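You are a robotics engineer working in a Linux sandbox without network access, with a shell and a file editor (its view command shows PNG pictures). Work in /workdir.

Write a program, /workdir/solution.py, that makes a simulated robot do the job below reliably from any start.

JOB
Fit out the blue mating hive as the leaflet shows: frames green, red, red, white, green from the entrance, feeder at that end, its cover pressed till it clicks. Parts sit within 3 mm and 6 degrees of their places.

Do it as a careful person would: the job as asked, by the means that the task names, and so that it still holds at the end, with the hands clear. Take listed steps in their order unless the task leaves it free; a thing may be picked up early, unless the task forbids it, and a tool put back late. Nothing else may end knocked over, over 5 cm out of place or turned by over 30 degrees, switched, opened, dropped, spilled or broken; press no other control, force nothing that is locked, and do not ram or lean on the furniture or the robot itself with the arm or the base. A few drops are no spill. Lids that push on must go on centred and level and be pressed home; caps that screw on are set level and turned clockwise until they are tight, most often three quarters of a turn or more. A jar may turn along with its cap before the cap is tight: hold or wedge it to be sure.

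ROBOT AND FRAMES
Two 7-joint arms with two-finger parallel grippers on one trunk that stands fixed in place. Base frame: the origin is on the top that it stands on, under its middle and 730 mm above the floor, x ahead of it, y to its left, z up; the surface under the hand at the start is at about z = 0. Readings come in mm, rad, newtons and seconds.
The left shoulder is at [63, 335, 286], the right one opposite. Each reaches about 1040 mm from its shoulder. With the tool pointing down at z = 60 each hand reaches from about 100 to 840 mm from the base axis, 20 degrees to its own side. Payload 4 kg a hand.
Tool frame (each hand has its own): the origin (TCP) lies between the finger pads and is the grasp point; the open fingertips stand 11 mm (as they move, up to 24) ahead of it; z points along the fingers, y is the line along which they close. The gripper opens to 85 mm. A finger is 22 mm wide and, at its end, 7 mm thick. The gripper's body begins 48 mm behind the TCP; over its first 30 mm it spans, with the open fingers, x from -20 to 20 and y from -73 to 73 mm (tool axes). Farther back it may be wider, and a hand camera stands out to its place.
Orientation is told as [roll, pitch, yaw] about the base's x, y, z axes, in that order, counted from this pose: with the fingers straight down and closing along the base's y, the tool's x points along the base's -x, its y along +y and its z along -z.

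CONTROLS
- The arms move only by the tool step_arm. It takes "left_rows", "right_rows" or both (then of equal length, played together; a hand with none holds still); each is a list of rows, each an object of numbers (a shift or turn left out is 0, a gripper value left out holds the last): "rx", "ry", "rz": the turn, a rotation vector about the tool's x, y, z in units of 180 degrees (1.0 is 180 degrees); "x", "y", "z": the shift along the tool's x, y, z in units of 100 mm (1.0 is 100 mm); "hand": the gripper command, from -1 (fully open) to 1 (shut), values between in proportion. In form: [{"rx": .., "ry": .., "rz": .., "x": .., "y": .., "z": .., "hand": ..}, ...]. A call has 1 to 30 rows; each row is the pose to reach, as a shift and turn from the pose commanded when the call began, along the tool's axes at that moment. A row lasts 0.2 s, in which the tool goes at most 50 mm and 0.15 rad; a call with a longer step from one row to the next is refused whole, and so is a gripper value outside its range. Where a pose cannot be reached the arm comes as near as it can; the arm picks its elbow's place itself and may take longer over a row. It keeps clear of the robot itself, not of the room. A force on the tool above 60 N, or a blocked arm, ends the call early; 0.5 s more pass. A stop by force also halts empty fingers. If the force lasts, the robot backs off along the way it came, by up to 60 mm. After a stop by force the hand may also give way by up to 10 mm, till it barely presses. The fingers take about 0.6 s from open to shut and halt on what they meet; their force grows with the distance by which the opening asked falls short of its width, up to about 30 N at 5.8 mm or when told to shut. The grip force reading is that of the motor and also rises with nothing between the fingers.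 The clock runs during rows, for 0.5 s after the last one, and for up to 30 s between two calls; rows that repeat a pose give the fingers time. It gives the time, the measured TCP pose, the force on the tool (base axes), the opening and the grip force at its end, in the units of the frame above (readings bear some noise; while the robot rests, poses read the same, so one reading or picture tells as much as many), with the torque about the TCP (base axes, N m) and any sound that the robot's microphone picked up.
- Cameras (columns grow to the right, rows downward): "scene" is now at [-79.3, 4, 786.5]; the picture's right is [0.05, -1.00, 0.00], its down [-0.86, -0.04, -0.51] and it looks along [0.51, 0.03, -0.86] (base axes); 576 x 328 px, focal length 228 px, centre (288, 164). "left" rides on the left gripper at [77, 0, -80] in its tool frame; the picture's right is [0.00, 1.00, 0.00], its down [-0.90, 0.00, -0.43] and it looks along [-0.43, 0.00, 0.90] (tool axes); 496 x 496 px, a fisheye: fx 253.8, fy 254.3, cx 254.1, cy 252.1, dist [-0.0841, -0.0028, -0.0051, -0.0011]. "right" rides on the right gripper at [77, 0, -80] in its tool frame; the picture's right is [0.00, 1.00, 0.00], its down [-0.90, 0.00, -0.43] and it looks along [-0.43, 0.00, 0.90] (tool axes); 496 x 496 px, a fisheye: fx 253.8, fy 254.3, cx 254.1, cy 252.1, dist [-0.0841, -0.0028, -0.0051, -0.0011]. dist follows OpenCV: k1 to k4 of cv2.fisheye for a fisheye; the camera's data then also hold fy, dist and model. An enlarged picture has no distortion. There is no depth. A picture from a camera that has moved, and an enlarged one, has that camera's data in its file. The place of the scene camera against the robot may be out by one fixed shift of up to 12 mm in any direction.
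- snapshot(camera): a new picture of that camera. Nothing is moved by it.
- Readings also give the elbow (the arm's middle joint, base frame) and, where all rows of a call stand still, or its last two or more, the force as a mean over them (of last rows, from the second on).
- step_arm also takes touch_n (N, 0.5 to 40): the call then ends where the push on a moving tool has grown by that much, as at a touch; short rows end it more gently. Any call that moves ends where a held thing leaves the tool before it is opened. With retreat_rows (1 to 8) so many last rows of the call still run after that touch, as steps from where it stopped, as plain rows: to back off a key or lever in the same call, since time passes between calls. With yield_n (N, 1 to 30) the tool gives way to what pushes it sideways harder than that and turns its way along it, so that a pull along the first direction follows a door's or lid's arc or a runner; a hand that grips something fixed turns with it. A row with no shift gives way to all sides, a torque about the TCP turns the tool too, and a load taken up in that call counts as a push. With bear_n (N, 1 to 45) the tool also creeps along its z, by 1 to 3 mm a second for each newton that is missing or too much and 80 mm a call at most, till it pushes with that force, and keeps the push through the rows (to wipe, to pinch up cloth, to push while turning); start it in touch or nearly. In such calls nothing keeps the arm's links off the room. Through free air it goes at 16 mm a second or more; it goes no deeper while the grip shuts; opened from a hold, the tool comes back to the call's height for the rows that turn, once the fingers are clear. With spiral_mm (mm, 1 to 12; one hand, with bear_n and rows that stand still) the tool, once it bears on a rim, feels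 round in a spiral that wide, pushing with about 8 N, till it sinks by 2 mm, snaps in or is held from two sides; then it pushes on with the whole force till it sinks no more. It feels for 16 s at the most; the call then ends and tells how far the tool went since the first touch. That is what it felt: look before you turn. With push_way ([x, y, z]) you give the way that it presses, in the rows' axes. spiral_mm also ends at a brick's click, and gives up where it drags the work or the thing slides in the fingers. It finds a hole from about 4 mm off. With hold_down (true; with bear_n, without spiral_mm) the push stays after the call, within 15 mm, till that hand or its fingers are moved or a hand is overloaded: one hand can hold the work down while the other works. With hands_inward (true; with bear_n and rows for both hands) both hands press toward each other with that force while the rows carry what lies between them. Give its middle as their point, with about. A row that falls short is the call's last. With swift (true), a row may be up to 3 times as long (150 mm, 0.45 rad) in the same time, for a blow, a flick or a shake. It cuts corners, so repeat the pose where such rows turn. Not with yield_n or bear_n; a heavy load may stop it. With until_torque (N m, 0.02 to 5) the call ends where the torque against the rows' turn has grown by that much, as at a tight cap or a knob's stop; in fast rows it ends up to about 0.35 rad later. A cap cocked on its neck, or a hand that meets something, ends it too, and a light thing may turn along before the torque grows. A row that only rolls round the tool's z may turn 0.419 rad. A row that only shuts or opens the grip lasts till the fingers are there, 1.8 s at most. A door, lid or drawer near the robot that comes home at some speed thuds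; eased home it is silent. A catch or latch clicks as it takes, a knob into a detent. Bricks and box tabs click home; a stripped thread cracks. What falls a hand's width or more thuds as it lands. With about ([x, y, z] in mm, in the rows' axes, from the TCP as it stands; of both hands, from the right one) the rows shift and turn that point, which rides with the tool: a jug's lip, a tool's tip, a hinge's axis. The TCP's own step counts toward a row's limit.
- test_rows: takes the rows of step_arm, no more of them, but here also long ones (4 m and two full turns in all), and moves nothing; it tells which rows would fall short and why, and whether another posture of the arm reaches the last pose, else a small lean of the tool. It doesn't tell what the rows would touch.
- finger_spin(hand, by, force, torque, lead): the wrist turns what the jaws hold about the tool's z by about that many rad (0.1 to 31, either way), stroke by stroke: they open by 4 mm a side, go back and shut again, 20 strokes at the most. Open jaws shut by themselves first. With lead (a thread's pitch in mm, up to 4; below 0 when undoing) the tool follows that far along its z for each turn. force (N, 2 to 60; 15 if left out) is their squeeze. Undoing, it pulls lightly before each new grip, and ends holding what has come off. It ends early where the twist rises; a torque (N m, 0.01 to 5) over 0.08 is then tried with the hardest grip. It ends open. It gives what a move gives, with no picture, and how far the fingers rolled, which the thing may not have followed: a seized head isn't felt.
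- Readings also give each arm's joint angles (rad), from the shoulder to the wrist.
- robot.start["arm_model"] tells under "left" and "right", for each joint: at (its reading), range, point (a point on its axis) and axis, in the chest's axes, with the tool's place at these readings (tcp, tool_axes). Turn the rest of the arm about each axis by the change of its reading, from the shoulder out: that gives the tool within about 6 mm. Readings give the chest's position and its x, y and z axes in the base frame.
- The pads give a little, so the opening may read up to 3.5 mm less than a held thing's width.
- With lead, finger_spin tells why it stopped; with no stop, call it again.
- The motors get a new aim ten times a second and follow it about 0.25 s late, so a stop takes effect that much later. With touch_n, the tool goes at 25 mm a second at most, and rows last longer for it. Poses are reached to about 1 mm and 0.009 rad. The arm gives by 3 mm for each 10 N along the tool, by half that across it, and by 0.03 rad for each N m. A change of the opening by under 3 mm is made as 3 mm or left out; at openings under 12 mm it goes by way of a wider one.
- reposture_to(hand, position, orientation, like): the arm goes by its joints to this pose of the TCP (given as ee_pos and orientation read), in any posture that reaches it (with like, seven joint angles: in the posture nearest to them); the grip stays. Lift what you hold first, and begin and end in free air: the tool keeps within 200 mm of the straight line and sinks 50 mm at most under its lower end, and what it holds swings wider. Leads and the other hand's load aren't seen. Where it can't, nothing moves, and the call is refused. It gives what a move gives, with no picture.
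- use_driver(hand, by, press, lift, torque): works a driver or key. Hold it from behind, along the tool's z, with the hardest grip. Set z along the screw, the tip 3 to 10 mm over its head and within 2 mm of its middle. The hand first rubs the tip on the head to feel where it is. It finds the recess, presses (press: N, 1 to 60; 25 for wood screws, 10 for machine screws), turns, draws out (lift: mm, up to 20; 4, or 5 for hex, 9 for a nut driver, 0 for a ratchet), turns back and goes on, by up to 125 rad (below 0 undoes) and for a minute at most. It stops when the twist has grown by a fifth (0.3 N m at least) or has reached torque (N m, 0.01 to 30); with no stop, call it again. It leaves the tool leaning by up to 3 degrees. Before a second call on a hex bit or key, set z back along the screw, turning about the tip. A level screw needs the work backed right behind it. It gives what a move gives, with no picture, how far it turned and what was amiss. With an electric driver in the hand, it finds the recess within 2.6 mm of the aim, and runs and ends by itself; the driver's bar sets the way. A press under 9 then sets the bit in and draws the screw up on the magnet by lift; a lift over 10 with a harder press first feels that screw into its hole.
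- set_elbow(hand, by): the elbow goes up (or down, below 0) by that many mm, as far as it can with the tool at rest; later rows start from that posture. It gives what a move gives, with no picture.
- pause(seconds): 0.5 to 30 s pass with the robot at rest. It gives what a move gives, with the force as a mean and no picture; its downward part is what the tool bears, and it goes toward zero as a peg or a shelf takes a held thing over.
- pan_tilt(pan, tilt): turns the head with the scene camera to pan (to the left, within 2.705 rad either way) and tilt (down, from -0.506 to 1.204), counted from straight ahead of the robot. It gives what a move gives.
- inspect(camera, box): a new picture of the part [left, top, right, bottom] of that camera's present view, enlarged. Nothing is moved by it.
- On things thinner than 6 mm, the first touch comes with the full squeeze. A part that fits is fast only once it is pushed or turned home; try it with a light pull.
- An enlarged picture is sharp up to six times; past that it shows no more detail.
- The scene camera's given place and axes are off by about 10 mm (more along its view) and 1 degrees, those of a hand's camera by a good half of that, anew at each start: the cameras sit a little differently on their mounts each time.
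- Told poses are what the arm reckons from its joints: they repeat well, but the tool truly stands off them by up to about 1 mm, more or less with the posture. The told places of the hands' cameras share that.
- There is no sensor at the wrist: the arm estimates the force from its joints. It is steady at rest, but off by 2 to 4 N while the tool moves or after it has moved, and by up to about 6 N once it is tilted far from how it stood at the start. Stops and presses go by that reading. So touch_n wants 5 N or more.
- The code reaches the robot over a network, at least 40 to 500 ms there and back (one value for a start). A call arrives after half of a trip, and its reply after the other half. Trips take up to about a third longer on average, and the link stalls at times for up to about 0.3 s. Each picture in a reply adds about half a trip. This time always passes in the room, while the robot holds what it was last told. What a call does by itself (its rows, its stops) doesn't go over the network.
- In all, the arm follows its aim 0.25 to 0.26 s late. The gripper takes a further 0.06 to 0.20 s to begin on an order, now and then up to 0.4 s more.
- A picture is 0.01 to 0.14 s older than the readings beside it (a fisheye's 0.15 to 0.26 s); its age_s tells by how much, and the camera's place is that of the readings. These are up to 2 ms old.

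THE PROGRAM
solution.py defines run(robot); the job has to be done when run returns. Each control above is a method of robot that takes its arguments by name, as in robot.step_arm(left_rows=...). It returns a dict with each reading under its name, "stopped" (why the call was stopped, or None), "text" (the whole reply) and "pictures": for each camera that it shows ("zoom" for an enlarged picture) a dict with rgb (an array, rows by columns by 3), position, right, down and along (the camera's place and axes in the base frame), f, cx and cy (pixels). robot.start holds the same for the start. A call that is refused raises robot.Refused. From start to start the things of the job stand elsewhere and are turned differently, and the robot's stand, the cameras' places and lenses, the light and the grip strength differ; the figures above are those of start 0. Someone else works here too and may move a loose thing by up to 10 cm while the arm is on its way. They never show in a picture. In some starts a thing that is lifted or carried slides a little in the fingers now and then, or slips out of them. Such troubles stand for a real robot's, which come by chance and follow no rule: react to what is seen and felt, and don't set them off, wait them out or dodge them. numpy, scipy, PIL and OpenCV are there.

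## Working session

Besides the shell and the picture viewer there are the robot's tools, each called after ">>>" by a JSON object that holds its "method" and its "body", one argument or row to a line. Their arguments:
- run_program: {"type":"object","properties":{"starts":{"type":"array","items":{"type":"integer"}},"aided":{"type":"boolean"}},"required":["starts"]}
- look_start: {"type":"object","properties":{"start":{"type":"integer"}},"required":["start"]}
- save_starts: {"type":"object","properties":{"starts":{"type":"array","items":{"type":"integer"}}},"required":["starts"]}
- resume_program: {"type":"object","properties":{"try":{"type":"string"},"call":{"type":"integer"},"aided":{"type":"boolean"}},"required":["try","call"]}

Start 0 reads:
time_s: 0.0
left_ee_pos: [368.7, 75.1, 378.8]
left_orientation: [-0.002, 0.0, 0.0]
left_wrist_force: [0.0, 0.0, 0.0]
left_moment: [0.0, 0.0, 0.0]
left_grip_width: 85.2
left_grasp_force: 0.1
left_joint angles: [0.571, 0.211, -0.15, 1.391, 0.031, 1.541, 2.423]
left_elbow: [137.0, 287.2, 696.8]
right_ee_pos: [396.6, -233.1, 340.7]
right_orientation: [0.0, 0.0, 0.0]
right_wrist_force: [0.0, 0.0, 0.0]
right_moment: [0.0, 0.0, 0.0]
right_grip_width: 85.2
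right_grasp_force: 0.1
right_joint angles: [2.349, -0.684, 1.283, 1.676, 0.656, 1.669, 2.073]
right_elbow: [250.9, -508.9, 615.9]
chest position: [0.0, -0.2, 285.9]
chest axes: [[1.0, 0.0, 0.0], [0.0, 1.0, 0.0], [0.0, 0.0, 1.0]]
head pan, tilt: [0.049, 1.04]
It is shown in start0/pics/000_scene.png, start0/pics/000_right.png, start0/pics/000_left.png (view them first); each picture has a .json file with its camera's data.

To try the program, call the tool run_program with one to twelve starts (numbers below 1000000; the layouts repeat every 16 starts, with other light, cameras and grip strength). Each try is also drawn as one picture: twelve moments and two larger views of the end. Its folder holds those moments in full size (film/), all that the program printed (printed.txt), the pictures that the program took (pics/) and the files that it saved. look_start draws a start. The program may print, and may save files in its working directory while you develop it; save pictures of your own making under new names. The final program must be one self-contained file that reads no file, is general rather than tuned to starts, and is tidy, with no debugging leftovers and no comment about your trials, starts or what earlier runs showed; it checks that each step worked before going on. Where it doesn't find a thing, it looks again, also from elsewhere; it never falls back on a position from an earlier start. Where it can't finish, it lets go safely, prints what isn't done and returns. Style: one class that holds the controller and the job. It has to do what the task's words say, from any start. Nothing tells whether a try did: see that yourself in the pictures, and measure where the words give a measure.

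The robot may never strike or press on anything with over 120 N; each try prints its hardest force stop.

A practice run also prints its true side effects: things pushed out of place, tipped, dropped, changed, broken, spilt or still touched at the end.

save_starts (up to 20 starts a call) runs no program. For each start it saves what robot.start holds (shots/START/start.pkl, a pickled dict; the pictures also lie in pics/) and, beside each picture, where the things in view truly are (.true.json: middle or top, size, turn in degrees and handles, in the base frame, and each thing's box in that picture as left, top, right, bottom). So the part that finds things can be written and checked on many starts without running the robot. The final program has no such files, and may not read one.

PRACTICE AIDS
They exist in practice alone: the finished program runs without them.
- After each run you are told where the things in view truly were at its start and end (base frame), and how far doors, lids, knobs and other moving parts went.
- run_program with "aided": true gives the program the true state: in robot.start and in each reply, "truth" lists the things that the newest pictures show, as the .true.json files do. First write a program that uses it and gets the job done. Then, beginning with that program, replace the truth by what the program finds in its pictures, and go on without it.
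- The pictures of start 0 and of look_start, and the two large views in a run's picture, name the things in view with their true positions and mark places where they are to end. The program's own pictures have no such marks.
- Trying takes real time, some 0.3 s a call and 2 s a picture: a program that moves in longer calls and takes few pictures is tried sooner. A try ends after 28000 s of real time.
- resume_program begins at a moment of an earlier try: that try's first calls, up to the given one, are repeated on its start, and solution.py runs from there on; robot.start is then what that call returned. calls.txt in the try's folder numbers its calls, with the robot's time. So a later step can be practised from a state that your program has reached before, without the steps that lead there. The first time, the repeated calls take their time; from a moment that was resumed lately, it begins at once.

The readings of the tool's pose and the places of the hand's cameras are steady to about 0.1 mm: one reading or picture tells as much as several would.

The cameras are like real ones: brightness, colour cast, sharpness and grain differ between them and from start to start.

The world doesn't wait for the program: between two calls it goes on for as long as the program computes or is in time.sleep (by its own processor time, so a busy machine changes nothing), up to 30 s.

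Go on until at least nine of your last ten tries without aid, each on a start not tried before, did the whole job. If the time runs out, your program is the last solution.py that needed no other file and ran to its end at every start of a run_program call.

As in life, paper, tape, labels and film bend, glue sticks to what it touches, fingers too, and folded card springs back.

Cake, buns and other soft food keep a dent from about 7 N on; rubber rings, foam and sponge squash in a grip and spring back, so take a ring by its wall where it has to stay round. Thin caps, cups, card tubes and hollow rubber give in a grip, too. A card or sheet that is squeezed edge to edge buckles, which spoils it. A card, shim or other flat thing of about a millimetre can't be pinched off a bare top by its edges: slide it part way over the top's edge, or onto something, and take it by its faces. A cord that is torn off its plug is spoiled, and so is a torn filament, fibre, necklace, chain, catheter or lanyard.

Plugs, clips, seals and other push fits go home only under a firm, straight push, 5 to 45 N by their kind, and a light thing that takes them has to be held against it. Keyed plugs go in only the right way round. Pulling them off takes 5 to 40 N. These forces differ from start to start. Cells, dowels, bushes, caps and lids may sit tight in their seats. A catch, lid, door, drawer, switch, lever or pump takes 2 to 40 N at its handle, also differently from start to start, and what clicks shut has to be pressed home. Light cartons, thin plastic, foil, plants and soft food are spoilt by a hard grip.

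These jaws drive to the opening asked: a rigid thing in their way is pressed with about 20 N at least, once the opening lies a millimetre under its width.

```bash
cd /workdir; ls -laR . | head -60; cat start0/pics/*.json; nproc; free -g; python3 -c "import sys, numpy, scipy, cv2, PIL; print(sys.version, numpy.__version__, scipy.__version__, cv2.__version__, PIL.__version__)"
```

```text
.:
total 16
drwxr-xr-x  4 agent agent 4096 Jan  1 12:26 .
drwxr-xr-x 22 root  root  4096 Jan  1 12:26 ..
drwxr-xr-x  2 agent agent 4096 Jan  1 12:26 pics
drwxr-xr-x  3 agent agent 4096 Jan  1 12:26 start0

./pics:
total 8
drwxr-xr-x 2 agent agent 4096 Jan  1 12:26 .
drwxr-xr-x 4 agent agent 4096 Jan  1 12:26 ..

./start0:
total 12
drwxr-xr-x 3 agent agent 4096 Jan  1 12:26 .
drwxr-xr-x 4 agent agent 4096 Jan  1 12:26 ..
drwxr-xr-x 2 agent agent 4096 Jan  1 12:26 pics

./start0/pics:
total 1076
drwxr-xr-x 2 agent agent   4096 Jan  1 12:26 .
drwxr-xr-x 3 agent agent   4096 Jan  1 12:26 ..
-rw-r--r-- 1 agent agent    272 Jan  1  1970 000_left.json
-rw-r--r-- 1 agent agent 340790 Jan  1  1970 000_left.png
-rw-r--r-- 1 agent agent    272 Jan  1  1970 000_right.json
-rw-r--r-- 1 agent agent 396603 Jan  1  1970 000_right.png
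-rw-r--r-- 1 agent agent    192 Jan  1  1970 000_scene.json
-rw-r--r-- 1 agent agent 339753 Jan  1  1970 000_scene.png
{"position": [290.7, 73.9, 458.3], "right": [0.0024, 1.0, -0.0007], "down": [0.9029, -0.0019, 0.4299], "along": [0.4299, -0.0017, -0.9029], "f": 253.8, "cx": 254.1, "cy": 252.1, "fy": 254.3, "dist": [-0.0841, -0.0028, -0.0051, -0.0011], "model": "fisheye", "age_s": 0.243}{"position": [319.4, -232.1, 420.4], "right": [0.003, 1.0, 0.0001], "down": [0.9032, -0.0028, 0.4291], "along": [0.4291, -0.0011, -0.9032], "f": 253.8, "cx": 254.1, "cy": 252.1, "fy": 254.3, "dist": [-0.0841, -0.0028, -0.0051, -0.0011], "model": "fisheye", "age_s": 0.206}{"position": [-79.3, 4.0, 786.5], "right": [0.0493, -0.9988, 0.0], "down": [-0.8613, -0.0425, -0.5063], "along": [0.5057, 0.025, -0.8623], "f": 227.5, "cx": 288.0, "cy": 164.0, "age_s": 0.033}2
               total        used        free      shared  buff/cache   available
Mem:               3           0           3           0           0           3
Swap:              0           0           0
3.13.15 (main, Aug  5 2026, 12:25:43) [GCC 15.3.0] 2.3.5 1.16.1 4.12.0 12.3.0
```

View /workdir/start0/pics/000_scene.png

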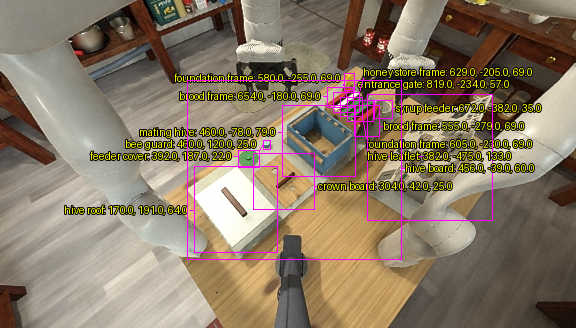

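View /workdir/start0/pics/000_right.png

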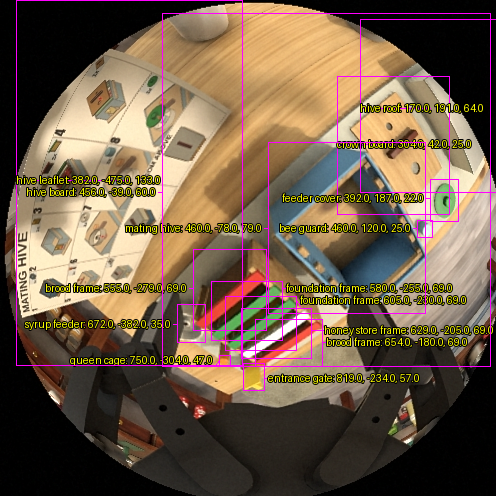

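View /workdir/start0/pics/000_left.png

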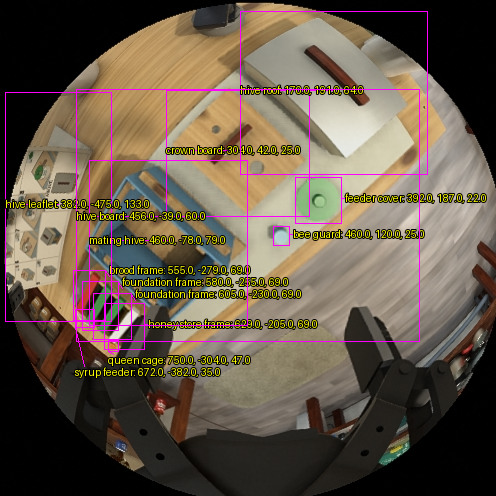

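>>> {"method": "save_starts", "body": {
  "starts": [0,1,2,3,4,5,6,7,8,9,10,11,12,13,14,15]
}}

```text
shots/0: start.pkl, pics/000_scene.true.json, pics/000_right.true.json, pics/000_left.true.json
shots/1: start.pkl, pics/000_scene.true.json, pics/000_right.true.json, pics/000_left.true.json
shots/2: start.pkl, pics/000_scene.true.json, pics/000_right.true.json, pics/000_left.true.json
shots/3: start.pkl, pics/000_scene.true.json, pics/000_right.true.json, pics/000_left.true.json
shots/4: start.pkl, pics/000_scene.true.json, pics/000_right.true.json, pics/000_left.true.json
shots/5: start.pkl, pics/000_scene.true.json, pics/000_right.true.json, pics/000_left.true.json
shots/6: start.pkl, pics/000_scene.true.json, pics/000_right.true.json, pics/000_left.true.json
shots/7: start.pkl, pics/000_scene.true.json, pics/000_right.true.json, pics/000_left.true.json
shots/8: start.pkl, pics/000_scene.true.json, pics/000_right.true.json, pics/000_left.true.json
shots/9: start.pkl, pics/000_scene.true.json, pics/000_right.true.json, pics/000_left.true.json
shots/10: start.pkl, pics/000_scene.true.json, pics/000_right.true.json, pics/000_left.true.json
shots/11: start.pkl, pics/000_scene.true.json, pics/000_right.true.json, pics/000_left.true.json
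shots/12: start.pkl, pics/000_scene.true.json, pics/000_right.true.json, pics/000_left.true.json
shots/13: start.pkl, pics/000_scene.true.json, pics/000_right.true.json, pics/000_left.true.json
shots/14: start.pkl, pics/000_scene.true.json, pics/000_right.true.json, pics/000_left.true.json
shots/15: start.pkl, pics/000_scene.true.json, pics/000_right.true.json, pics/000_left.true.json
```

```bash
cd /workdir; ls -R shots | head -30; cat shots/0/pics/000_scene.true.json
```

```text
shots:
0
1
10
11
12
13
14
15
2
3
4
5
6
7
8
9

shots/0:
pics
start.pkl

shots/0/pics:
000_left.json
000_left.png
000_left.true.json
000_right.json
000_right.png
000_right.true.json
000_scene.json
{"time_s": 0.0, "things": [{"name": "entrance gate", "centre": [819.0, -234.0, 57.0], "size": [50.0, 29.0, 90.0], "yaw": 135.0, "tilt": 1, "foot_top_z": [11.0, 102.0], "box": [344, 73, 354, 90]}, {"name": "foundation frame", "centre": [580.0, -255.0, 69.0], "size": [144.0, 18.0, 100.0], "yaw": 135.0, "tilt": 0, "foot_top_z": [19.0, 119.0], "box": [347, 100, 373, 121]}, {"name": "brood frame", "centre": [654.0, -180.0, 69.0], "size": [144.0, 18.0, 100.0], "yaw": 135.0, "tilt": 0, "foot_top_z": [19.0, 119.0], "box": [327, 87, 353, 107]}, {"name": "brood frame", "centre": [555.0, -279.0, 69.0], "size": [144.0, 18.0, 100.0], "yaw": 135.0, "tilt": 0, "foot_top_z": [19.0, 119.0], "box": [354, 105, 379, 136]}, {"name": "honey store frame", "centre": [629.0, -205.0, 69.0], "size": [144.0, 18.0, 100.0], "yaw": 135.0, "tilt": 0, "foot_top_z": [19.0, 119.0], "box": [333, 92, 359, 112]}, {"name": "foundation frame", "centre": [605.0, -230.0, 69.0], "size": [144.0, 18.0, 100.0], "yaw": 135.0, "tilt": 0, "foot_top_z": [19.0, 119.0], "box": [340, 97, 362, 116]}, {"name": "crown board", "centre": [304.0, 42.0, 25.0],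 "size": [144.0, 189.0, 25.0], "yaw": 135.0, "tilt": 0, "foot_top_z": [12.0, 37.0], "box": [253, 153, 314, 209]}, {"name": "queen cage", "centre": [750.0, -304.0, 47.0], "size": [22.0, 22.0, 64.0], "yaw": 135.0, "tilt": 0, "foot_top_z": [15.0, 79.0]}, {"name": "syrup feeder", "centre": [672.0, -382.0, 35.0], "size": [80.0, 80.0, 38.0], "yaw": 135.0, "tilt": 0, "foot_top_z": [16.0, 54.0], "box": [374, 100, 392, 118]}, {"name": "bee guard", "centre": [460.0, 120.0, 25.0], "size": [28.0, 28.0, 25.0], "yaw": 135.0, "tilt": 0, "foot_top_z": [12.0, 37.0], "box": [263, 140, 270, 149]}, {"name": "hive roof", "centre": [170.0, 191.0, 64.0], "size": [172.0, 217.0, 104.0], "yaw": 135.0, "tilt": 0, "foot_top_z": [12.0, 116.0], "box": [194, 166, 277, 252]}, {"name": "feeder cover", "centre": [392.0, 187.0, 22.0], "size": [82.0, 82.0, 19.0], "yaw": 135.0, "tilt": 0, "foot_top_z": [12.0, 31.0], "box": [238, 150, 259, 167]}, {"name": "mating hive", "centre": [460.0, -78.0, 79.0], "size": [178.0, 230.0, 133.0], "yaw": 135.0, "tilt": 0, "foot_top_z": [12.0, 145.0], "box": [282, 105, 355, 176]}, {"name": "hive leaflet", "centre": [382.0, -475.0, 133.0], "size": [420.0, 193.0, 265.0], "yaw": 144.0, "tilt": 0, "foot_top_z": [0.0, 265.0], "box": [367, 94, 492, 220]}, {"name": "hive board", "centre": [456.0, -39.0, 60.0], "size": [920.0, 330.0, 119.0], "yaw": 135.0, "tilt": 0, "foot_top_z": [0.0, 119.0], "box": [187, 80, 401, 259]}]}
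```

```bash
cd /workdir; cat > tools_show.py <<'E'
import json,glob,pickle,sys
for s in range(16):
    d={}
    for c in ['scene','right','left']:
        for t in json.load(open(f'shots/{s}/pics/000_{c}.true.json'))['things']:
            d[(t['name'],tuple(t['centre']))]=t
    st=pickle.load(open(f'shots/{s}/start.pkl','rb'))
    print('---',s, st['left_ee_pos'],st['right_ee_pos'],st['chest position'] if 'chest position' in st else None)
    for k in sorted(d):
        t=d[k]; print('  ',t['name'],t['centre'],t['size'],t['yaw'],t['foot_top_z'])
E
python3 tools_show.py | head -150; python3 -c "
import pickle
st=pickle.load(open('/workdir/shots/0/start.pkl','rb'))
for k,v in st.items():
    if k!='pictures': print(k,':',v)
for k,v in st['pictures'].items(): print(k,{a:(b if a!='rgb' else b.shape) for a,b in v.items()})
"
```

```text
--- 0 [368.7, 75.1, 378.8] [396.6, -233.1, 340.7] [0.0, -0.2, 285.9]
   bee guard [460.0, 120.0, 25.0] [28.0, 28.0, 25.0] 135.0 [12.0, 37.0]
   brood frame [555.0, -279.0, 69.0] [144.0, 18.0, 100.0] 135.0 [19.0, 119.0]
   brood frame [654.0, -180.0, 69.0] [144.0, 18.0, 100.0] 135.0 [19.0, 119.0]
   crown board [304.0, 42.0, 25.0] [144.0, 189.0, 25.0] 135.0 [12.0, 37.0]
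   entrance gate [819.0, -234.0, 57.0] [50.0, 29.0, 90.0] 135.0 [11.0, 102.0]
   feeder cover [392.0, 187.0, 22.0] [82.0, 82.0, 19.0] 135.0 [12.0, 31.0]
   foundation frame [580.0, -255.0, 69.0] [144.0, 18.0, 100.0] 135.0 [19.0, 119.0]
   foundation frame [605.0, -230.0, 69.0] [144.0, 18.0, 100.0] 135.0 [19.0, 119.0]
   hive board [456.0, -39.0, 60.0] [920.0, 330.0, 119.0] 135.0 [0.0, 119.0]
   hive leaflet [382.0, -475.0, 133.0] [420.0, 193.0, 265.0] 144.0 [0.0, 265.0]
   hive roof [170.0, 191.0, 64.0] [172.0, 217.0, 104.0] 135.0 [12.0, 116.0]
   honey store frame [629.0, -205.0, 69.0] [144.0, 18.0, 100.0] 135.0 [19.0, 119.0]
   mating hive [460.0, -78.0, 79.0] [178.0, 230.0, 133.0] 135.0 [12.0, 145.0]
   queen cage [750.0, -304.0, 47.0] [22.0, 22.0, 64.0] 135.0 [15.0, 79.0]
   syrup feeder [672.0, -382.0, 35.0] [80.0, 80.0, 38.0] 135.0 [16.0, 54.0]
--- 1 [366.3, 86.3, 386.5] [391.3, -241.8, 374.9] [-0.2, -0.0, 285.9]
   bee guard [460.0, 120.0, 25.0] [28.0, 28.0, 25.0] 135.0 [12.0, 37.0]
   brood frame [555.0, -279.0, 69.0] [144.0, 18.0, 100.0] 135.0 [19.0, 119.0]
   brood frame [654.0, -180.0, 69.0] [144.0, 18.0, 100.0] 135.0 [19.0, 119.0]
   crown board [304.0, 42.0, 25.0] [144.0, 189.0, 25.0] 135.0 [12.0, 37.0]
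   entrance gate [819.0, -234.0, 57.0] [50.0, 29.0, 90.0] 135.0 [11.0, 102.0]
   feeder cover [392.0, 187.0, 22.0] [82.0, 82.0, 19.0] 135.0 [12.0, 31.0]
   foundation frame [580.0, -255.0, 69.0] [144.0, 18.0, 100.0] 135.0 [19.0, 119.0]
   foundation frame [605.0, -230.0, 69.0] [144.0, 18.0, 100.0] 135.0 [19.0, 119.0]
   hive board [456.0, -39.0, 60.0] [920.0, 330.0, 119.0] 135.0 [0.0, 119.0]
   hive leaflet [363.0, -457.0, 133.0] [420.0, 193.0, 265.0] 149.0 [0.0, 265.0]
   hive roof [170.0, 191.0, 64.0] [172.0, 217.0, 104.0] 135.0 [12.0, 116.0]
   honey store frame [629.0, -205.0, 69.0] [144.0, 18.0, 100.0] 135.0 [19.0, 119.0]
   mating hive [460.0, -78.0, 79.0] [178.0, 230.0, 133.0] 135.0 [12.0, 145.0]
   queen cage [750.0, -304.0, 47.0] [22.0, 22.0, 64.0] 135.0 [15.0, 79.0]
   syrup feeder [672.0, -382.0, 35.0] [80.0, 80.0, 38.0] 135.0 [16.0, 54.0]
--- 2 [537.7, 77.0, 328.1] [368.6, -273.5, 345.2] [-0.1, 0.0, 286.0]
   bee guard [460.0, 120.0, 25.0] [28.0, 28.0, 25.0] 135.0 [12.0, 37.0]
   brood frame [555.0, -279.0, 69.0] [144.0, 18.0, 100.0] 135.0 [19.0, 119.0]
   brood frame [654.0, -180.0, 69.0] [144.0, 18.0, 100.0] 135.0 [19.0, 119.0]
   crown board [304.0, 43.0, 25.0] [144.0, 189.0, 25.0] 135.0 [12.0, 37.0]
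   entrance gate [819.0, -234.0, 57.0] [50.0, 29.0, 90.0] 135.0 [11.0, 102.0]
   feeder cover [392.0, 188.0, 22.0] [82.0, 82.0, 19.0] 135.0 [12.0, 31.0]
   foundation frame [580.0, -254.0, 69.0] [144.0, 18.0, 100.0] 135.0 [19.0, 119.0]
   foundation frame [605.0, -230.0, 69.0] [144.0, 18.0, 100.0] 135.0 [19.0, 119.0]
   hive board [456.0, -39.0, 60.0] [920.0, 330.0, 119.0] 135.0 [0.0, 119.0]
   hive leaflet [447.0, -470.0, 133.0] [420.0, 193.0, 265.0] 142.0 [0.0, 265.0]
   hive roof [170.0, 191.0, 64.0] [172.0, 217.0, 104.0] 135.0 [12.0, 116.0]
   honey store frame [629.0, -205.0, 69.0] [144.0, 18.0, 100.0] 135.0 [19.0, 119.0]
   mating hive [460.0, -77.0, 79.0] [178.0, 230.0, 133.0] 135.0 [12.0, 145.0]
   queen cage [750.0, -304.0, 47.0] [22.0, 22.0, 64.0] 135.0 [15.0, 79.0]
   syrup feeder [672.0, -382.0, 35.0] [80.0, 80.0, 38.0] 135.0 [16.0, 54.0]
--- 3 [453.4, 81.4, 312.9] [320.8, -195.7, 380.4] [0.1, -0.1, 285.7]
   bee guard [460.0, 120.0, 25.0] [28.0, 28.0, 25.0] 135.0 [12.0, 37.0]
   brood frame [555.0, -279.0, 69.0] [144.0, 18.0, 100.0] 135.0 [19.0, 119.0]
   brood frame [654.0, -180.0, 69.0] [144.0, 18.0, 100.0] 135.0 [19.0, 119.0]
   crown board [304.0, 43.0, 25.0] [144.0, 189.0, 25.0] 135.0 [12.0, 37.0]
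   entrance gate [819.0, -234.0, 57.0] [50.0, 29.0, 90.0] 135.0 [11.0, 102.0]
   feeder cover [392.0, 188.0, 22.0] [82.0, 82.0, 19.0] 135.0 [12.0, 31.0]
   foundation frame [580.0, -254.0, 69.0] [144.0, 18.0, 100.0] 135.0 [19.0, 119.0]
   foundation frame [605.0, -230.0, 69.0] [144.0, 18.0, 100.0] 135.0 [19.0, 119.0]
   hive board [456.0, -39.0, 60.0] [920.0, 330.0, 119.0] 135.0 [0.0, 119.0]
   hive leaflet [332.0, -417.0, 133.0] [420.0, 193.0, 265.0] 153.0 [0.0, 265.0]
   hive roof [170.0, 191.0, 64.0] [172.0, 217.0, 104.0] 135.0 [12.0, 116.0]
   honey store frame [629.0, -205.0, 69.0] [144.0, 18.0, 100.0] 135.0 [19.0, 119.0]
   mating hive [460.0, -77.0, 79.0] [178.0, 230.0, 133.0] 135.0 [12.0, 145.0]
   queen cage [750.0, -304.0, 47.0] [22.0, 22.0, 64.0] 135.0 [15.0, 79.0]
   syrup feeder [672.0, -382.0, 35.0] [80.0, 80.0, 38.0] 135.0 [16.0, 54.0]
--- 4 [452.5, 80.1, 297.9] [472.9, -268.1, 310.8] [0.1, -0.3, 285.9]
   bee guard [460.0, 120.0, 25.0] [28.0, 28.0, 25.0] 135.0 [12.0, 37.0]
   brood frame [555.0, -279.0, 69.0] [144.0, 18.0, 100.0] 135.0 [19.0, 119.0]
   brood frame [654.0, -180.0, 69.0] [144.0, 18.0, 100.0] 135.0 [19.0, 119.0]
   crown board [304.0, 43.0, 25.0] [144.0, 189.0, 25.0] 135.0 [12.0, 37.0]
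   entrance gate [819.0, -234.0, 57.0] [50.0, 29.0, 90.0] 135.0 [11.0, 102.0]
   feeder cover [392.0, 188.0, 22.0] [82.0, 82.0, 19.0] 135.0 [12.0, 31.0]
   foundation frame [580.0, -254.0, 69.0] [144.0, 18.0, 100.0] 135.0 [19.0, 119.0]
   foundation frame [605.0, -230.0, 69.0] [144.0, 18.0, 100.0] 135.0 [19.0, 119.0]
   hive board [456.0, -39.0, 60.0] [920.0, 330.0, 119.0] 135.0 [0.0, 119.0]
   hive leaflet [423.0, -454.0, 133.0] [420.0, 193.0, 265.0] 139.0 [0.0, 265.0]
   hive roof [170.0, 191.0, 64.0] [172.0, 217.0, 104.0] 135.0 [12.0, 116.0]
   honey store frame [629.0, -205.0, 69.0] [144.0, 18.0, 100.0] 135.0 [19.0, 119.0]
   mating hive [460.0, -77.0, 79.0] [178.0, 230.0, 133.0] 135.0 [12.0, 145.0]
   queen cage [750.0, -304.0, 47.0] [22.0, 22.0, 64.0] 135.0 [15.0, 79.0]
   syrup feeder [672.0, -382.0, 35.0] [80.0, 80.0, 38.0] 135.0 [16.0, 54.0]
--- 5 [537.0, 83.1, 328.0] [446.9, -309.4, 373.6] [0.1, 0.1, 285.9]
   bee guard [460.0, 120.0, 25.0] [28.0, 28.0, 25.0] 135.0 [12.0, 37.0]
   brood frame [555.0, -279.0, 69.0] [144.0, 18.0, 100.0] 135.0 [19.0, 119.0]
   brood frame [654.0, -180.0, 69.0] [144.0, 18.0, 100.0] 135.0 [19.0, 119.0]
   crown board [304.0, 43.0, 25.0] [144.0, 189.0, 25.0] 135.0 [12.0, 37.0]
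   entrance gate [819.0, -234.0, 57.0] [50.0, 29.0, 90.0] 135.0 [11.0, 102.0]
   feeder cover [392.0, 188.0, 22.0] [82.0, 82.0, 19.0] 135.0 [12.0, 31.0]
   foundation frame [580.0, -254.0, 69.0] [144.0, 18.0, 100.0] 135.0 [19.0, 119.0]
   foundation frame [605.0, -230.0, 69.0] [144.0, 18.0, 100.0] 135.0 [19.0, 119.0]
   hive board [456.0, -39.0, 60.0] [920.0, 330.0, 119.0] 135.0 [0.0, 119.0]
   hive leaflet [355.0, -499.0, 133.0] [420.0, 193.0, 265.0] 147.0 [0.0, 265.0]
   hive roof [170.0, 191.0, 64.0] [172.0, 217.0, 104.0] 135.0 [12.0, 116.0]
   honey store frame [629.0, -205.0, 69.0] [144.0, 18.0, 100.0] 135.0 [19.0, 119.0]
   mating hive [460.0, -77.0, 79.0] [178.0, 230.0, 133.0] 135.0 [12.0, 145.0]
   queen cage [750.0, -304.0, 47.0] [22.0, 22.0, 64.0] 135.0 [15.0, 79.0]
   syrup feeder [672.0, -382.0, 35.0] [80.0, 80.0, 38.0] 135.0 [16.0, 54.0]
--- 6 [366.7, 86.7, 381.6] [474.0, -264.8, 299.6] [-0.1, -0.1, 285.8]
   bee guard [460.0, 120.0, 25.0] [28.0, 28.0, 25.0] 135.0 [12.0, 37.0]
   brood frame [555.0, -279.0, 69.0] [144.0, 18.0, 100.0] 135.0 [19.0, 119.0]
   brood frame [654.0, -180.0, 69.0] [144.0, 18.0, 100.0] 135.0 [19.0, 119.0]
   crown board [304.0, 43.0, 25.0] [144.0, 189.0, 25.0] 135.0 [12.0, 37.0]
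   entrance gate [819.0, -234.0, 57.0] [50.0, 29.0, 90.0] 135.0 [11.0, 102.0]
   feeder cover [392.0, 188.0, 22.0] [82.0, 82.0, 19.0] 135.0 [12.0, 31.0]
   foundation frame [580.0, -254.0, 69.0] [144.0, 18.0, 100.0] 135.0 [19.0, 119.0]
   foundation frame [605.0, -230.0, 69.0] [144.0, 18.0, 100.0] 135.0 [19.0, 119.0]
   hive board [456.0, -39.0, 60.0] [920.0, 330.0, 119.0] 135.0 [0.0, 119.0]
   hive leaflet [471.0, -485.0, 133.0] [420.0, 193.0, 265.0] 136.0 [0.0, 265.0]
   hive roof [170.0, 191.0, 64.0] [172.0, 217.0, 104.0] 135.0 [12.0, 116.0]
   honey store frame [629.0, -205.0, 69.0] [144.0, 18.0, 100.0] 135.0 [19.0, 119.0]
   mating hive [460.0, -77.0, 79.0] [178.0, 230.0, 133.0] 135.0 [12.0, 145.0]
   queen cage [750.0, -304.0, 47.0] [22.0, 22.0, 64.0] 135.0 [15.0, 79.0]
   syrup feeder [672.0, -382.0, 35.0] [80.0, 80.0, 38.0] 135.0 [16.0, 54.0]
--- 7 [367.1, 83.9, 353.4] [439.3, -319.8, 314.2] [0.0, 0.0, 286.1]
   bee guard [460.0, 120.0, 25.0] [28.0, 28.0, 25.0] 135.0 [12.0, 37.0]
   brood frame [555.0, -279.0, 69.0] [144.0, 18.0, 100.0] 135.0 [19.0, 119.0]
   brood frame [654.0, -180.0, 69.0] [144.0, 18.0, 100.0] 135.0 [19.0, 119.0]
   crown board [304.0, 43.0, 25.0] [144.0, 189.0, 25.0] 135.0 [12.0, 37.0]
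   entrance gate [819.0, -234.0, 57.0] [50.0, 29.0, 90.0] 135.0 [11.0, 102.0]
   feeder cover [392.0, 188.0, 22.0] [82.0, 82.0, 19.0] 135.0 [12.0, 31.0]
   foundation frame [580.0, -254.0, 69.0] [144.0, 18.0, 100.0] 135.0 [19.0, 119.0]
   foundation frame [605.0, -230.0, 69.0] [144.0, 18.0, 100.0] 135.0 [19.0, 119.0]
   hive board [456.0, -39.0, 60.0] [920.0, 330.0, 119.0] 135.0 [0.0, 119.0]
   hive leaflet [466.0, -521.0, 133.0] [420.0, 193.0, 265.0] 125.0 [0.0, 265.0]
   hive roof [170.0, 191.0, 64.0] [172.0, 217.0, 104.0] 135.0 [12.0, 116.0]
   honey store frame [629.0, -205.0, 69.0] [144.0, 18.0, 100.0] 135.0 [19.0, 119.0]
   mating hive [460.0, -77.0, 79.0] [178.0, 230.0, 133.0] 135.0 [12.0, 145.0]
   queen cage [750.0, -304.0, 47.0] [22.0, 22.0, 64.0] 135.0 [15.0, 79.0]
   syrup feeder [672.0, -382.0, 35.0] [80.0, 80.0, 38.0] 135.0 [16.0, 54.0]
--- 8 [356.9, 117.7, 395.2] [475.3, -263.2, 307.2] [0.1, 0.1, 285.6]
   bee guard [460.0, 120.0, 25.0] [28.0, 28.0, 25.0] 135.0 [12.0, 37.0]
   brood frame [555.0, -279.0, 69.0] [144.0, 18.0, 100.0] 135.0 [19.0, 119.0]
   brood frame [654.0, -180.0, 69.0] [144.0, 18.0, 100.0] 135.0 [19.0, 119.0]
   crown board [304.0, 43.0, 25.0] [144.0, 189.0, 25.0] 135.0 [12.0, 37.0]
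   entrance gate [819.0, -234.0, 57.0] [50.0, 29.0, 90.0] 135.0 [11.0, 102.0]
   feeder cover [392.0, 188.0, 22.0] [82.0, 82.0, 19.0] 135.0 [12.0, 31.0]
   foundation frame [580.0, -254.0, 69.0] [144.0, 18.0, 100.0] 135.0 [19.0, 119.0]
   foundation frame [605.0, -230.0, 69.0] [144.0, 18.0, 100.0] 135.0 [19.0, 119.0]
   hive board [456.0, -39.0, 60.0] [920.0, 330.0, 119.0] 135.0 [0.0, 119.0]
   hive leaflet [436.0, -523.0, 133.0] [420.0, 193.0, 265.0] 137.0 [0.0, 265.0]
   hive roof [170.0, 191.0, 64.0] [172.0, 217.0, 104.0] 135.0 [12.0, 116.0]
   honey store frame [629.0, -205.0, 69.0] [144.0, 18.0, 100.0] 135.0 [19.0, 119.0]
   mating hive [460.0, -77.0, 79.0] [178.0, 230.0, 133.0] 135.0 [12.0, 145.0]
   queen cage [750.0, -304.0, 47.0] [22.0, 22.0, 64.0] 135.0 [15.0, 79.0]
   syrup feeder [672.0, -382.0, 35.0] [80.0, 80.0, 38.0] 135.0 [16.0, 54.0]
--- 9 [452.1, 83.1, 358.4] [272.4, -608.6, 398.7] [0.1, -0.0, 285.7]
   bee guard [460.0, 120.0, 25.0] [28.0, 28.0, 25.0] 135.0 [12.0, 37.0]
   brood frame [555.0, -279.0, 69.0] [144.0, 18.0, 100.0] 135.0 [19.0, 119.0]
   brood frame [654.0, -180.0, 69.0] [144.0, 18.0, 100.0] 135.0 [19.0, 119.0]
   crown board [304.0, 43.0, 25.0] [144.0, 189.0, 25.0] 135.0 [12.0, 37.0]
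   entrance gate [819.0, -234.0, 57.0] [50.0, 29.0, 90.0] 135.0 [11.0, 102.0]
stopped : None
text : time_s: 0.0
left_ee_pos: [368.7, 75.1, 378.8]
left_orientation: [-0.002, 0.0, 0.0]
left_wrist_force: [0.0, 0.0, 0.0]
left_moment: [0.0, 0.0, 0.0]
left_grip_width: 85.2
left_grasp_force: 0.1
left_joint angles: [0.571, 0.211, -0.15, 1.391, 0.031, 1.541, 2.423]
left_elbow: [137.0, 287.2, 696.8]
right_ee_pos: [396.6, -233.1, 340.7]
right_orientation: [0.0, 0.0, 0.0]
right_wrist_force: [0.0, 0.0, 0.0]
right_moment: [0.0, 0.0, 0.0]
right_grip_width: 85.2
right_grasp_force: 0.1
right_joint angles: [2.349, -0.684, 1.283, 1.676, 0.656, 1.669, 2.073]
right_elbow: [250.9, -508.9, 615.9]
chest position: [0.0, -0.2, 285.9]
chest axes: [[1.0, 0.0, 0.0], [0.0, 1.0, 0.0], [0.0, 0.0, 1.0]]
head pan, tilt: [0.049, 1.04]
time_s : 0.0
left_ee_pos : [368.7, 75.1, 378.8]
left_orientation : [-0.002, 0.0, 0.0]
left_wrist_force : [0.0, 0.0, 0.0]
left_moment : [0.0, 0.0, 0.0]
left_grip_width : 85.2
left_grasp_force : 0.1
left_joint angles : [0.571, 0.211, -0.15, 1.391, 0.031, 1.541, 2.423]
left_elbow : [137.0, 287.2, 696.8]
right_ee_pos : [396.6, -233.1, 340.7]
right_orientation : [0.0, 0.0, 0.0]
right_wrist_force : [0.0, 0.0, 0.0]
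right_moment : [0.0, 0.0, 0.0]
right_grip_width : 85.2
right_grasp_force : 0.1
right_joint angles : [2.349, -0.684, 1.283, 1.676, 0.656, 1.669, 2.073]
right_elbow : [250.9, -508.9, 615.9]
chest position : [0.0, -0.2, 285.9]
chest axes : [[1.0, 0.0, 0.0], [0.0, 1.0, 0.0], [0.0, 0.0, 1.0]]
head pan, tilt : [0.049, 1.04]
arm_model : {'left': {'at': [0.5709, 0.21153, -0.15062, 1.39085, 0.03124, 1.54025, 2.42287], 'range': [[-3.05433, 3.05433], [-2.19911, 2.19911], [-3.05433, 3.05433], [0.03491, 2.53073], [-3.05433, 3.05433], [-2.04204, 2.04204], [-3.05433, 3.05433]], 'point': [[60.0, 330.0, -128.3], [62.9, 334.5, 0.0], [103.5, 316.0, 205.7], [136.5, 287.3, 411.6], [289.1, 145.3, 405.7], [368.6, 75.4, 402.6], [368.6, 75.1, 235.1]], 'axis': [[0.0, 0.0, -1.0], [0.5404, 0.8414, 0.0], [0.1767, -0.1135, 0.9777], [0.6578, 0.7526, -0.0315], [0.752, -0.6585, -0.0294], [0.6588, 0.7523, -0.0003], [0.0006, -0.0009, -1.0]], 'slides': [False, False, False, False, False, False, False], 'tcp': [368.7, 75.0, 93.1], 'tool_axes': [[-1.0, 0.0004, -0.0006], [0.0004, 1.0, -0.0009], [0.0006, -0.0009, -1.0]]}, 'right': {'at': [2.34869, -0.68487, 1.28352, 1.67499, 0.65555, 1.66871, 2.07363], 'range': [[-3.05433, 3.05433], [-2.19911, 2.19911], [-3.05433, 3.05433], [0.03491, 2.53073], [-3.05433, 3.05433], [-2.04204, 2.04204], [-3.05433, 3.05433]], 'point': [[60.0, -330.0, -128.3], [63.8, -326.2, 0.0], [161.8, -416.6, 163.0], [250.6, -509.3, 329.8], [346.0, -325.5, 354.0], [396.7, -233.0, 364.3], [396.6, -233.0, 196.9]], 'axis': [[0.0, 0.0, 1.0], [-0.7124, -0.7018, 0.0], [-0.444, 0.4507, -0.7745], [-0.7231, 0.3303, 0.6067], [-0.4802, -0.8717, -0.0976], [-0.8759, 0.4825, 0.0], [0.0001, 0.0002, 1.0]], 'slides': [False, False, False, False, False, False, False], 'tcp': [396.6, -233.0, 54.8], 'tool_axes':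 [[-1.0, 0.0006, 0.0001], [0.0006, 1.0, -0.0002], [-0.0001, -0.0002, -1.0]]}}
scene {'position': array([-79.3,   4. , 786.5]), 'right': array([ 0.0493, -0.9988,  0.    ]), 'down': array([-0.8613, -0.0425, -0.5063]), 'along': array([ 0.5057,  0.025 , -0.8623]), 'f': 227.5, 'cx': 288.0, 'cy': 164.0, 'age_s': 0.033, 'rgb': (328, 576, 3)}
right {'position': array([ 319.4, -232.1,  420.4]), 'right': array([3.e-03, 1.e+00, 1.e-04]), 'down': array([ 0.9032, -0.0028,  0.4291]), 'along': array([ 0.4291, -0.0011, -0.9032]), 'f': 253.8, 'cx': 254.1, 'cy': 252.1, 'fy': 254.3, 'dist': array([-0.0841, -0.0028, -0.0051, -0.0011]), 'model': 'fisheye', 'age_s': 0.206, 'rgb': (496, 496, 3)}
left {'position': array([290.7,  73.9, 458.3]), 'right': array([ 2.4e-03,  1.0e+00, -7.0e-04]), 'down': array([ 0.9029, -0.0019,  0.4299]), 'along': array([ 0.4299, -0.0017, -0.9029]), 'f': 253.8, 'cx': 254.1, 'cy': 252.1, 'fy': 254.3, 'dist': array([-0.0841, -0.0028, -0.0051, -0.0011]), 'model': 'fisheye', 'age_s': 0.243, 'rgb': (496, 496, 3)}Exception ignored on flushing sys.stdout:
BrokenPipeError: [Errno 32] Broken pipe
```

>>> {"method": "look_start", "body": {
  "start": 1
}}

```text
time_s: 0.0
left_ee_pos: [366.3, 86.3, 386.5]
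left_orientation: [0.0, 0.0, 0.0]
left_wrist_force: [0.0, 0.0, 0.0]
left_moment: [0.0, 0.0, 0.0]
left_grip_width: 85.1
left_grasp_force: 0.0
left_joint angles: [0.426, 0.201, -0.312, 1.389, 0.061, 1.562, 2.409]
left_elbow: [137.1, 300.9, 699.1]
right_ee_pos: [391.3, -241.8, 374.9]
right_orientation: [0.0, 0.0, -0.001]
right_wrist_force: [0.0, 0.0, 0.0]
right_moment: [0.0, 0.0, 0.0]
right_grip_width: 85.1
right_grasp_force: 0.0
right_joint angles: [2.189, -0.429, 1.429, 1.597, 0.426, 1.604, 2.384]
right_elbow: [167.0, -462.1, 671.1]
chest position: [-0.2, -0.0, 285.9]
chest axes: [[1.0, 0.0, 0.0], [0.0, 1.0, 0.0], [0.0, 0.0, 1.0]]
head pan, tilt: [0.012, 1.033]
pictures: runs/002_start1/pics/000_scene.png, runs/002_start1/pics/000_right.png, runs/002_start1/pics/000_left.png
```

```bash
cd /workdir; python3 tools_show.py | grep -E "^---|mating|leaflet|cage|board" | tail -42; python3 - <<'E'
from PIL import Image
ims=[Image.open(f'/workdir/shots/{s}/pics/000_scene.png').convert('RGB') for s in [0,3,5,9,12,15]]
W=Image.new('RGB',(576*2,328*3))
for i,im in enumerate(ims): W.paste(im,((i%2)*576,(i//2)*328))
W.save('/tmp/m.png')
E
```

```text
--- 9 [452.1, 83.1, 358.4] [272.4, -608.6, 398.7] [0.1, -0.0, 285.7]
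   crown board [304.0, 43.0, 25.0] [144.0, 189.0, 25.0] 135.0 [12.0, 37.0]
   hive board [456.0, -39.0, 60.0] [920.0, 330.0, 119.0] 135.0 [0.0, 119.0]
   hive leaflet [443.0, -518.0, 133.0] [420.0, 193.0, 265.0] 137.0 [0.0, 265.0]
   mating hive [460.0, -77.0, 79.0] [178.0, 230.0, 133.0] 135.0 [12.0, 145.0]
   queen cage [750.0, -304.0, 47.0] [22.0, 22.0, 64.0] 135.0 [15.0, 79.0]
--- 10 [368.9, 73.8, 391.9] [271.7, -608.7, 402.6] [0.0, -0.0, 285.7]
   crown board [304.0, 43.0, 25.0] [144.0, 189.0, 25.0] 135.0 [12.0, 37.0]
   hive board [456.0, -39.0, 60.0] [920.0, 330.0, 119.0] 135.0 [0.0, 119.0]
   hive leaflet [404.0, -512.0, 133.0] [420.0, 193.0, 265.0] 138.0 [0.0, 265.0]
   mating hive [460.0, -77.0, 79.0] [178.0, 230.0, 133.0] 135.0 [12.0, 145.0]
   queen cage [750.0, -304.0, 47.0] [22.0, 22.0, 64.0] 135.0 [15.0, 79.0]
--- 11 [370.1, 68.6, 389.0] [368.4, -275.3, 359.5] [-0.2, 0.1, 285.9]
   crown board [304.0, 43.0, 25.0] [144.0, 189.0, 25.0] 135.0 [12.0, 37.0]
   hive board [456.0, -39.0, 60.0] [920.0, 330.0, 119.0] 135.0 [0.0, 119.0]
   hive leaflet [397.0, -506.0, 133.0] [420.0, 193.0, 265.0] 140.0 [0.0, 265.0]
   mating hive [460.0, -77.0, 79.0] [178.0, 230.0, 133.0] 135.0 [12.0, 145.0]
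   queen cage [750.0, -304.0, 47.0] [22.0, 22.0, 64.0] 135.0 [15.0, 79.0]
--- 12 [536.1, 88.0, 317.3] [445.5, -311.7, 323.8] [-0.1, 0.0, 285.9]
   crown board [304.0, 43.0, 25.0] [144.0, 189.0, 25.0] 135.0 [12.0, 37.0]
   hive board [456.0, -39.0, 60.0] [920.0, 330.0, 119.0] 135.0 [0.0, 119.0]
   hive leaflet [417.0, -474.0, 133.0] [420.0, 193.0, 265.0] 128.0 [0.0, 265.0]
   mating hive [460.0, -77.0, 79.0] [178.0, 230.0, 133.0] 135.0 [12.0, 145.0]
   queen cage [750.0, -304.0, 47.0] [22.0, 22.0, 64.0] 135.0 [15.0, 79.0]
--- 13 [440.7, 131.9, 332.3] [477.5, -259.9, 346.4] [0.0, -0.1, 285.7]
   crown board [304.0, 43.0, 25.0] [144.0, 189.0, 25.0] 135.0 [12.0, 37.0]
   hive board [456.0, -39.0, 60.0] [920.0, 330.0, 119.0] 135.0 [0.0, 119.0]
   hive leaflet [507.0, -497.0, 133.0] [420.0, 193.0, 265.0] 136.0 [0.0, 265.0]
   mating hive [460.0, -77.0, 79.0] [178.0, 230.0, 133.0] 135.0 [12.0, 145.0]
   queen cage [750.0, -304.0, 47.0] [22.0, 22.0, 64.0] 135.0 [15.0, 79.0]
--- 14 [538.4, 73.5, 300.8] [368.3, -275.3, 370.2] [0.0, -0.1, 285.7]
   crown board [304.0, 43.0, 25.0] [144.0, 189.0, 25.0] 135.0 [12.0, 37.0]
   hive board [456.0, -39.0, 60.0] [920.0, 330.0, 119.0] 135.0 [0.0, 119.0]
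   hive leaflet [373.0, -513.0, 133.0] [420.0, 193.0, 265.0] 146.0 [0.0, 265.0]
   mating hive [460.0, -77.0, 79.0] [178.0, 230.0, 133.0] 135.0 [12.0, 145.0]
   queen cage [750.0, -304.0, 47.0] [22.0, 22.0, 64.0] 135.0 [15.0, 79.0]
--- 15 [361.5, 104.0, 398.6] [389.7, -244.7, 327.2] [-0.1, 0.1, 285.9]
   crown board [304.0, 42.0, 25.0] [144.0, 189.0, 25.0] 135.0 [12.0, 37.0]
   hive board [456.0, -39.0, 60.0] [920.0, 330.0, 119.0] 135.0 [0.0, 119.0]
   hive leaflet [364.0, -483.0, 133.0] [420.0, 193.0, 265.0] 127.0 [0.0, 265.0]
   mating hive [460.0, -78.0, 79.0] [178.0, 230.0, 133.0] 135.0 [12.0, 145.0]
   queen cage [750.0, -304.0, 47.0] [22.0, 22.0, 64.0] 135.0 [15.0, 79.0]
```

View /tmp/m.png

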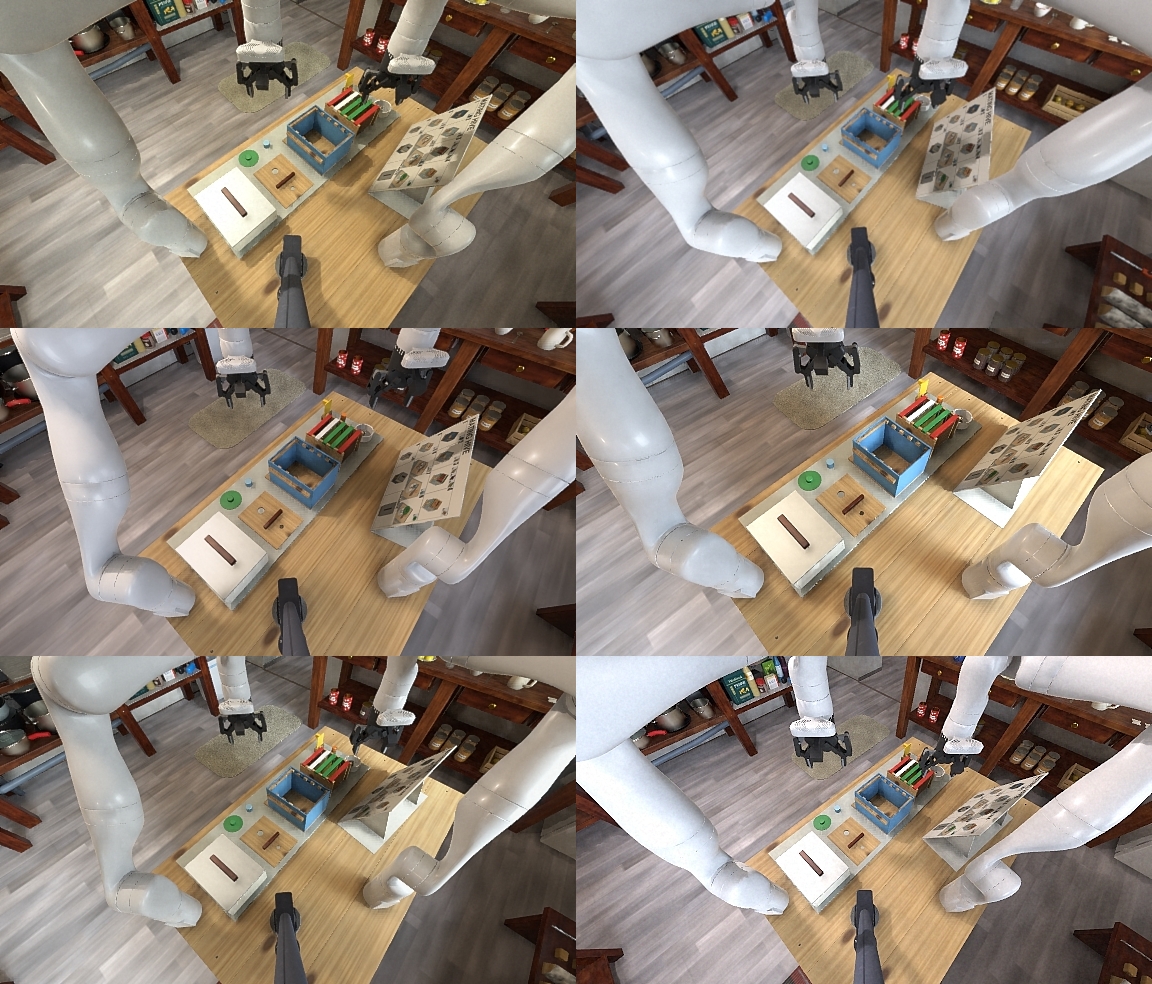

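```bash
cd /workdir; mkdir -p dev; cat > dev/base.py <<'E'
import numpy as np, cv2, time, pickle
from scipy.spatial.transform import Rotation as Rot
from PIL import Image
R0=np.diag([-1.,1.,-1.])
def rpy2R(o): return Rot.from_euler('xyz',o).as_matrix()@R0
def R2rpy(R): return Rot.from_matrix(R@R0).as_euler('xyz')
def down(yaw_deg): return Rot.from_euler('z',yaw_deg,degrees=True).as_matrix()@R0
class Ctl:
    def __init__(s,robot):
        s.r=robot; s.last=robot.start
        s.cmd={h:s.meas(h) for h in('left','right')}
        s.n=0
    def meas(s,h): return np.array(s.last[h+'_ee_pos'],float), rpy2R(s.last[h+'_orientation'])
    def rows(s,h,poses,hand=None):
        p0,Q0=s.cmd[h]; out=[]
        for p,Q in poses:
            d=Q0.T@(p-p0)/100; rv=Rot.from_matrix(Q0.T@Q).as_rotvec()/np.pi
            row=dict(x=d[0],y=d[1],z=d[2],rx=rv[0],ry=rv[1],rz=rv[2])
            if hand is not None: row['hand']=hand
            out.append({k:float(v) for k,v in row.items()})
        return out
    def path(s,a,b,step=40,astep=0.13):
        (p0,Q0),(p1,Q1)=a,b
        rv=Rot.from_matrix(Q0.T@Q1).as_rotvec()
        n=max(1,int(np.ceil(max(np.linalg.norm(p1-p0)/step,np.linalg.norm(rv)/astep))))
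        return [(p0+(p1-p0)*i/n,Q0@Rot.from_rotvec(rv*i/n).as_matrix()) for i in range(1,n+1)]
    def move(s,h,p,Q=None,hand=None,step=40,hold=0,**kw):
        p=np.array(p,float); Q=s.cmd[h][1] if Q is None else Q
        ps=s.path(s.cmd[h],(p,Q),step)+[(p,Q)]*hold
        while ps:
            c,ps=ps[:30],ps[30:]
            s.last=s.r.step_arm(**{h+'_rows':s.rows(h,c,hand)},**kw)
            if s.last['stopped']:
                print('STOP',s.last['stopped']); s.cmd[h]=s.meas(h); break
            s.cmd[h]=c[-1]
        pm,Qm=s.meas(h)
        print(h,'t',s.last['time_s'],'at',pm,'err',np.round(pm-p,1),'ang',np.round(np.degrees(Rot.from_matrix(Qm@Q.T).as_rotvec()),2),'F',s.last[h+'_wrist_force'],'w',s.last[h+'_grip_width'],s.last[h+'_grasp_force'],'q',s.last[h+'_joint angles'])
        return s.last
    def keep(s,name,pic):
        Image.fromarray(pic['rgb']).save(name+'.png')
        pickle.dump(pic,open(name+'.pkl','wb'))
    def snap(s,cam,name):
        r=s.r.snapshot(camera=cam); s.keep(name,r['pictures'][cam]); return r['pictures'][cam]
    def zoom(s,cam,box,name):
        r=s.r.inspect(camera=cam,box=[int(b) for b in box]); s.keep(name,r['pictures']['zoom']); return r['pictures']['zoom']
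E
cat > dev/e1.py <<'E'
def run(robot):
    c=Ctl(robot)
    r=robot.inspect(camera='scene',box=[365,90,495,200]); print(r['text']); print({k:(v if k!='rgb' else v.shape) for k,v in r['pictures']['zoom'].items()})
    c.keep('z_scene_leaf',r['pictures']['zoom'])
    c.zoom('scene',[270,65,400,180],'z_scene_hive')
    c.zoom('scene',[185,135,320,260],'z_scene_left')
    # leaflet faces +54 deg
    n=np.array([np.cos(np.radians(54)),np.sin(np.radians(54)),0])
    ctr=np.array([382,-475,133.])
    Q=down(54+180-360)
    Q=Rot.from_rotvec(np.radians(20)*np.cross([0,0,-1],-n)).as_matrix()@Q
    p=ctr+n*200+np.array([0,0,210])
    r=c.move('right',p,Q)
    print(r['text']); print(r['pictures'].keys())
    c.snap('right','leaf')
    r=robot.inspect(camera='right',box=[60,60,440,400]); print(r['text']); print({k:(v if k!='rgb' else v.shape) for k,v in r['pictures']['zoom'].items()})
    c.keep('z_leaf',r['pictures']['zoom'])
E
cat dev/base.py dev/e1.py > solution.py
```

```text
(no output)
```

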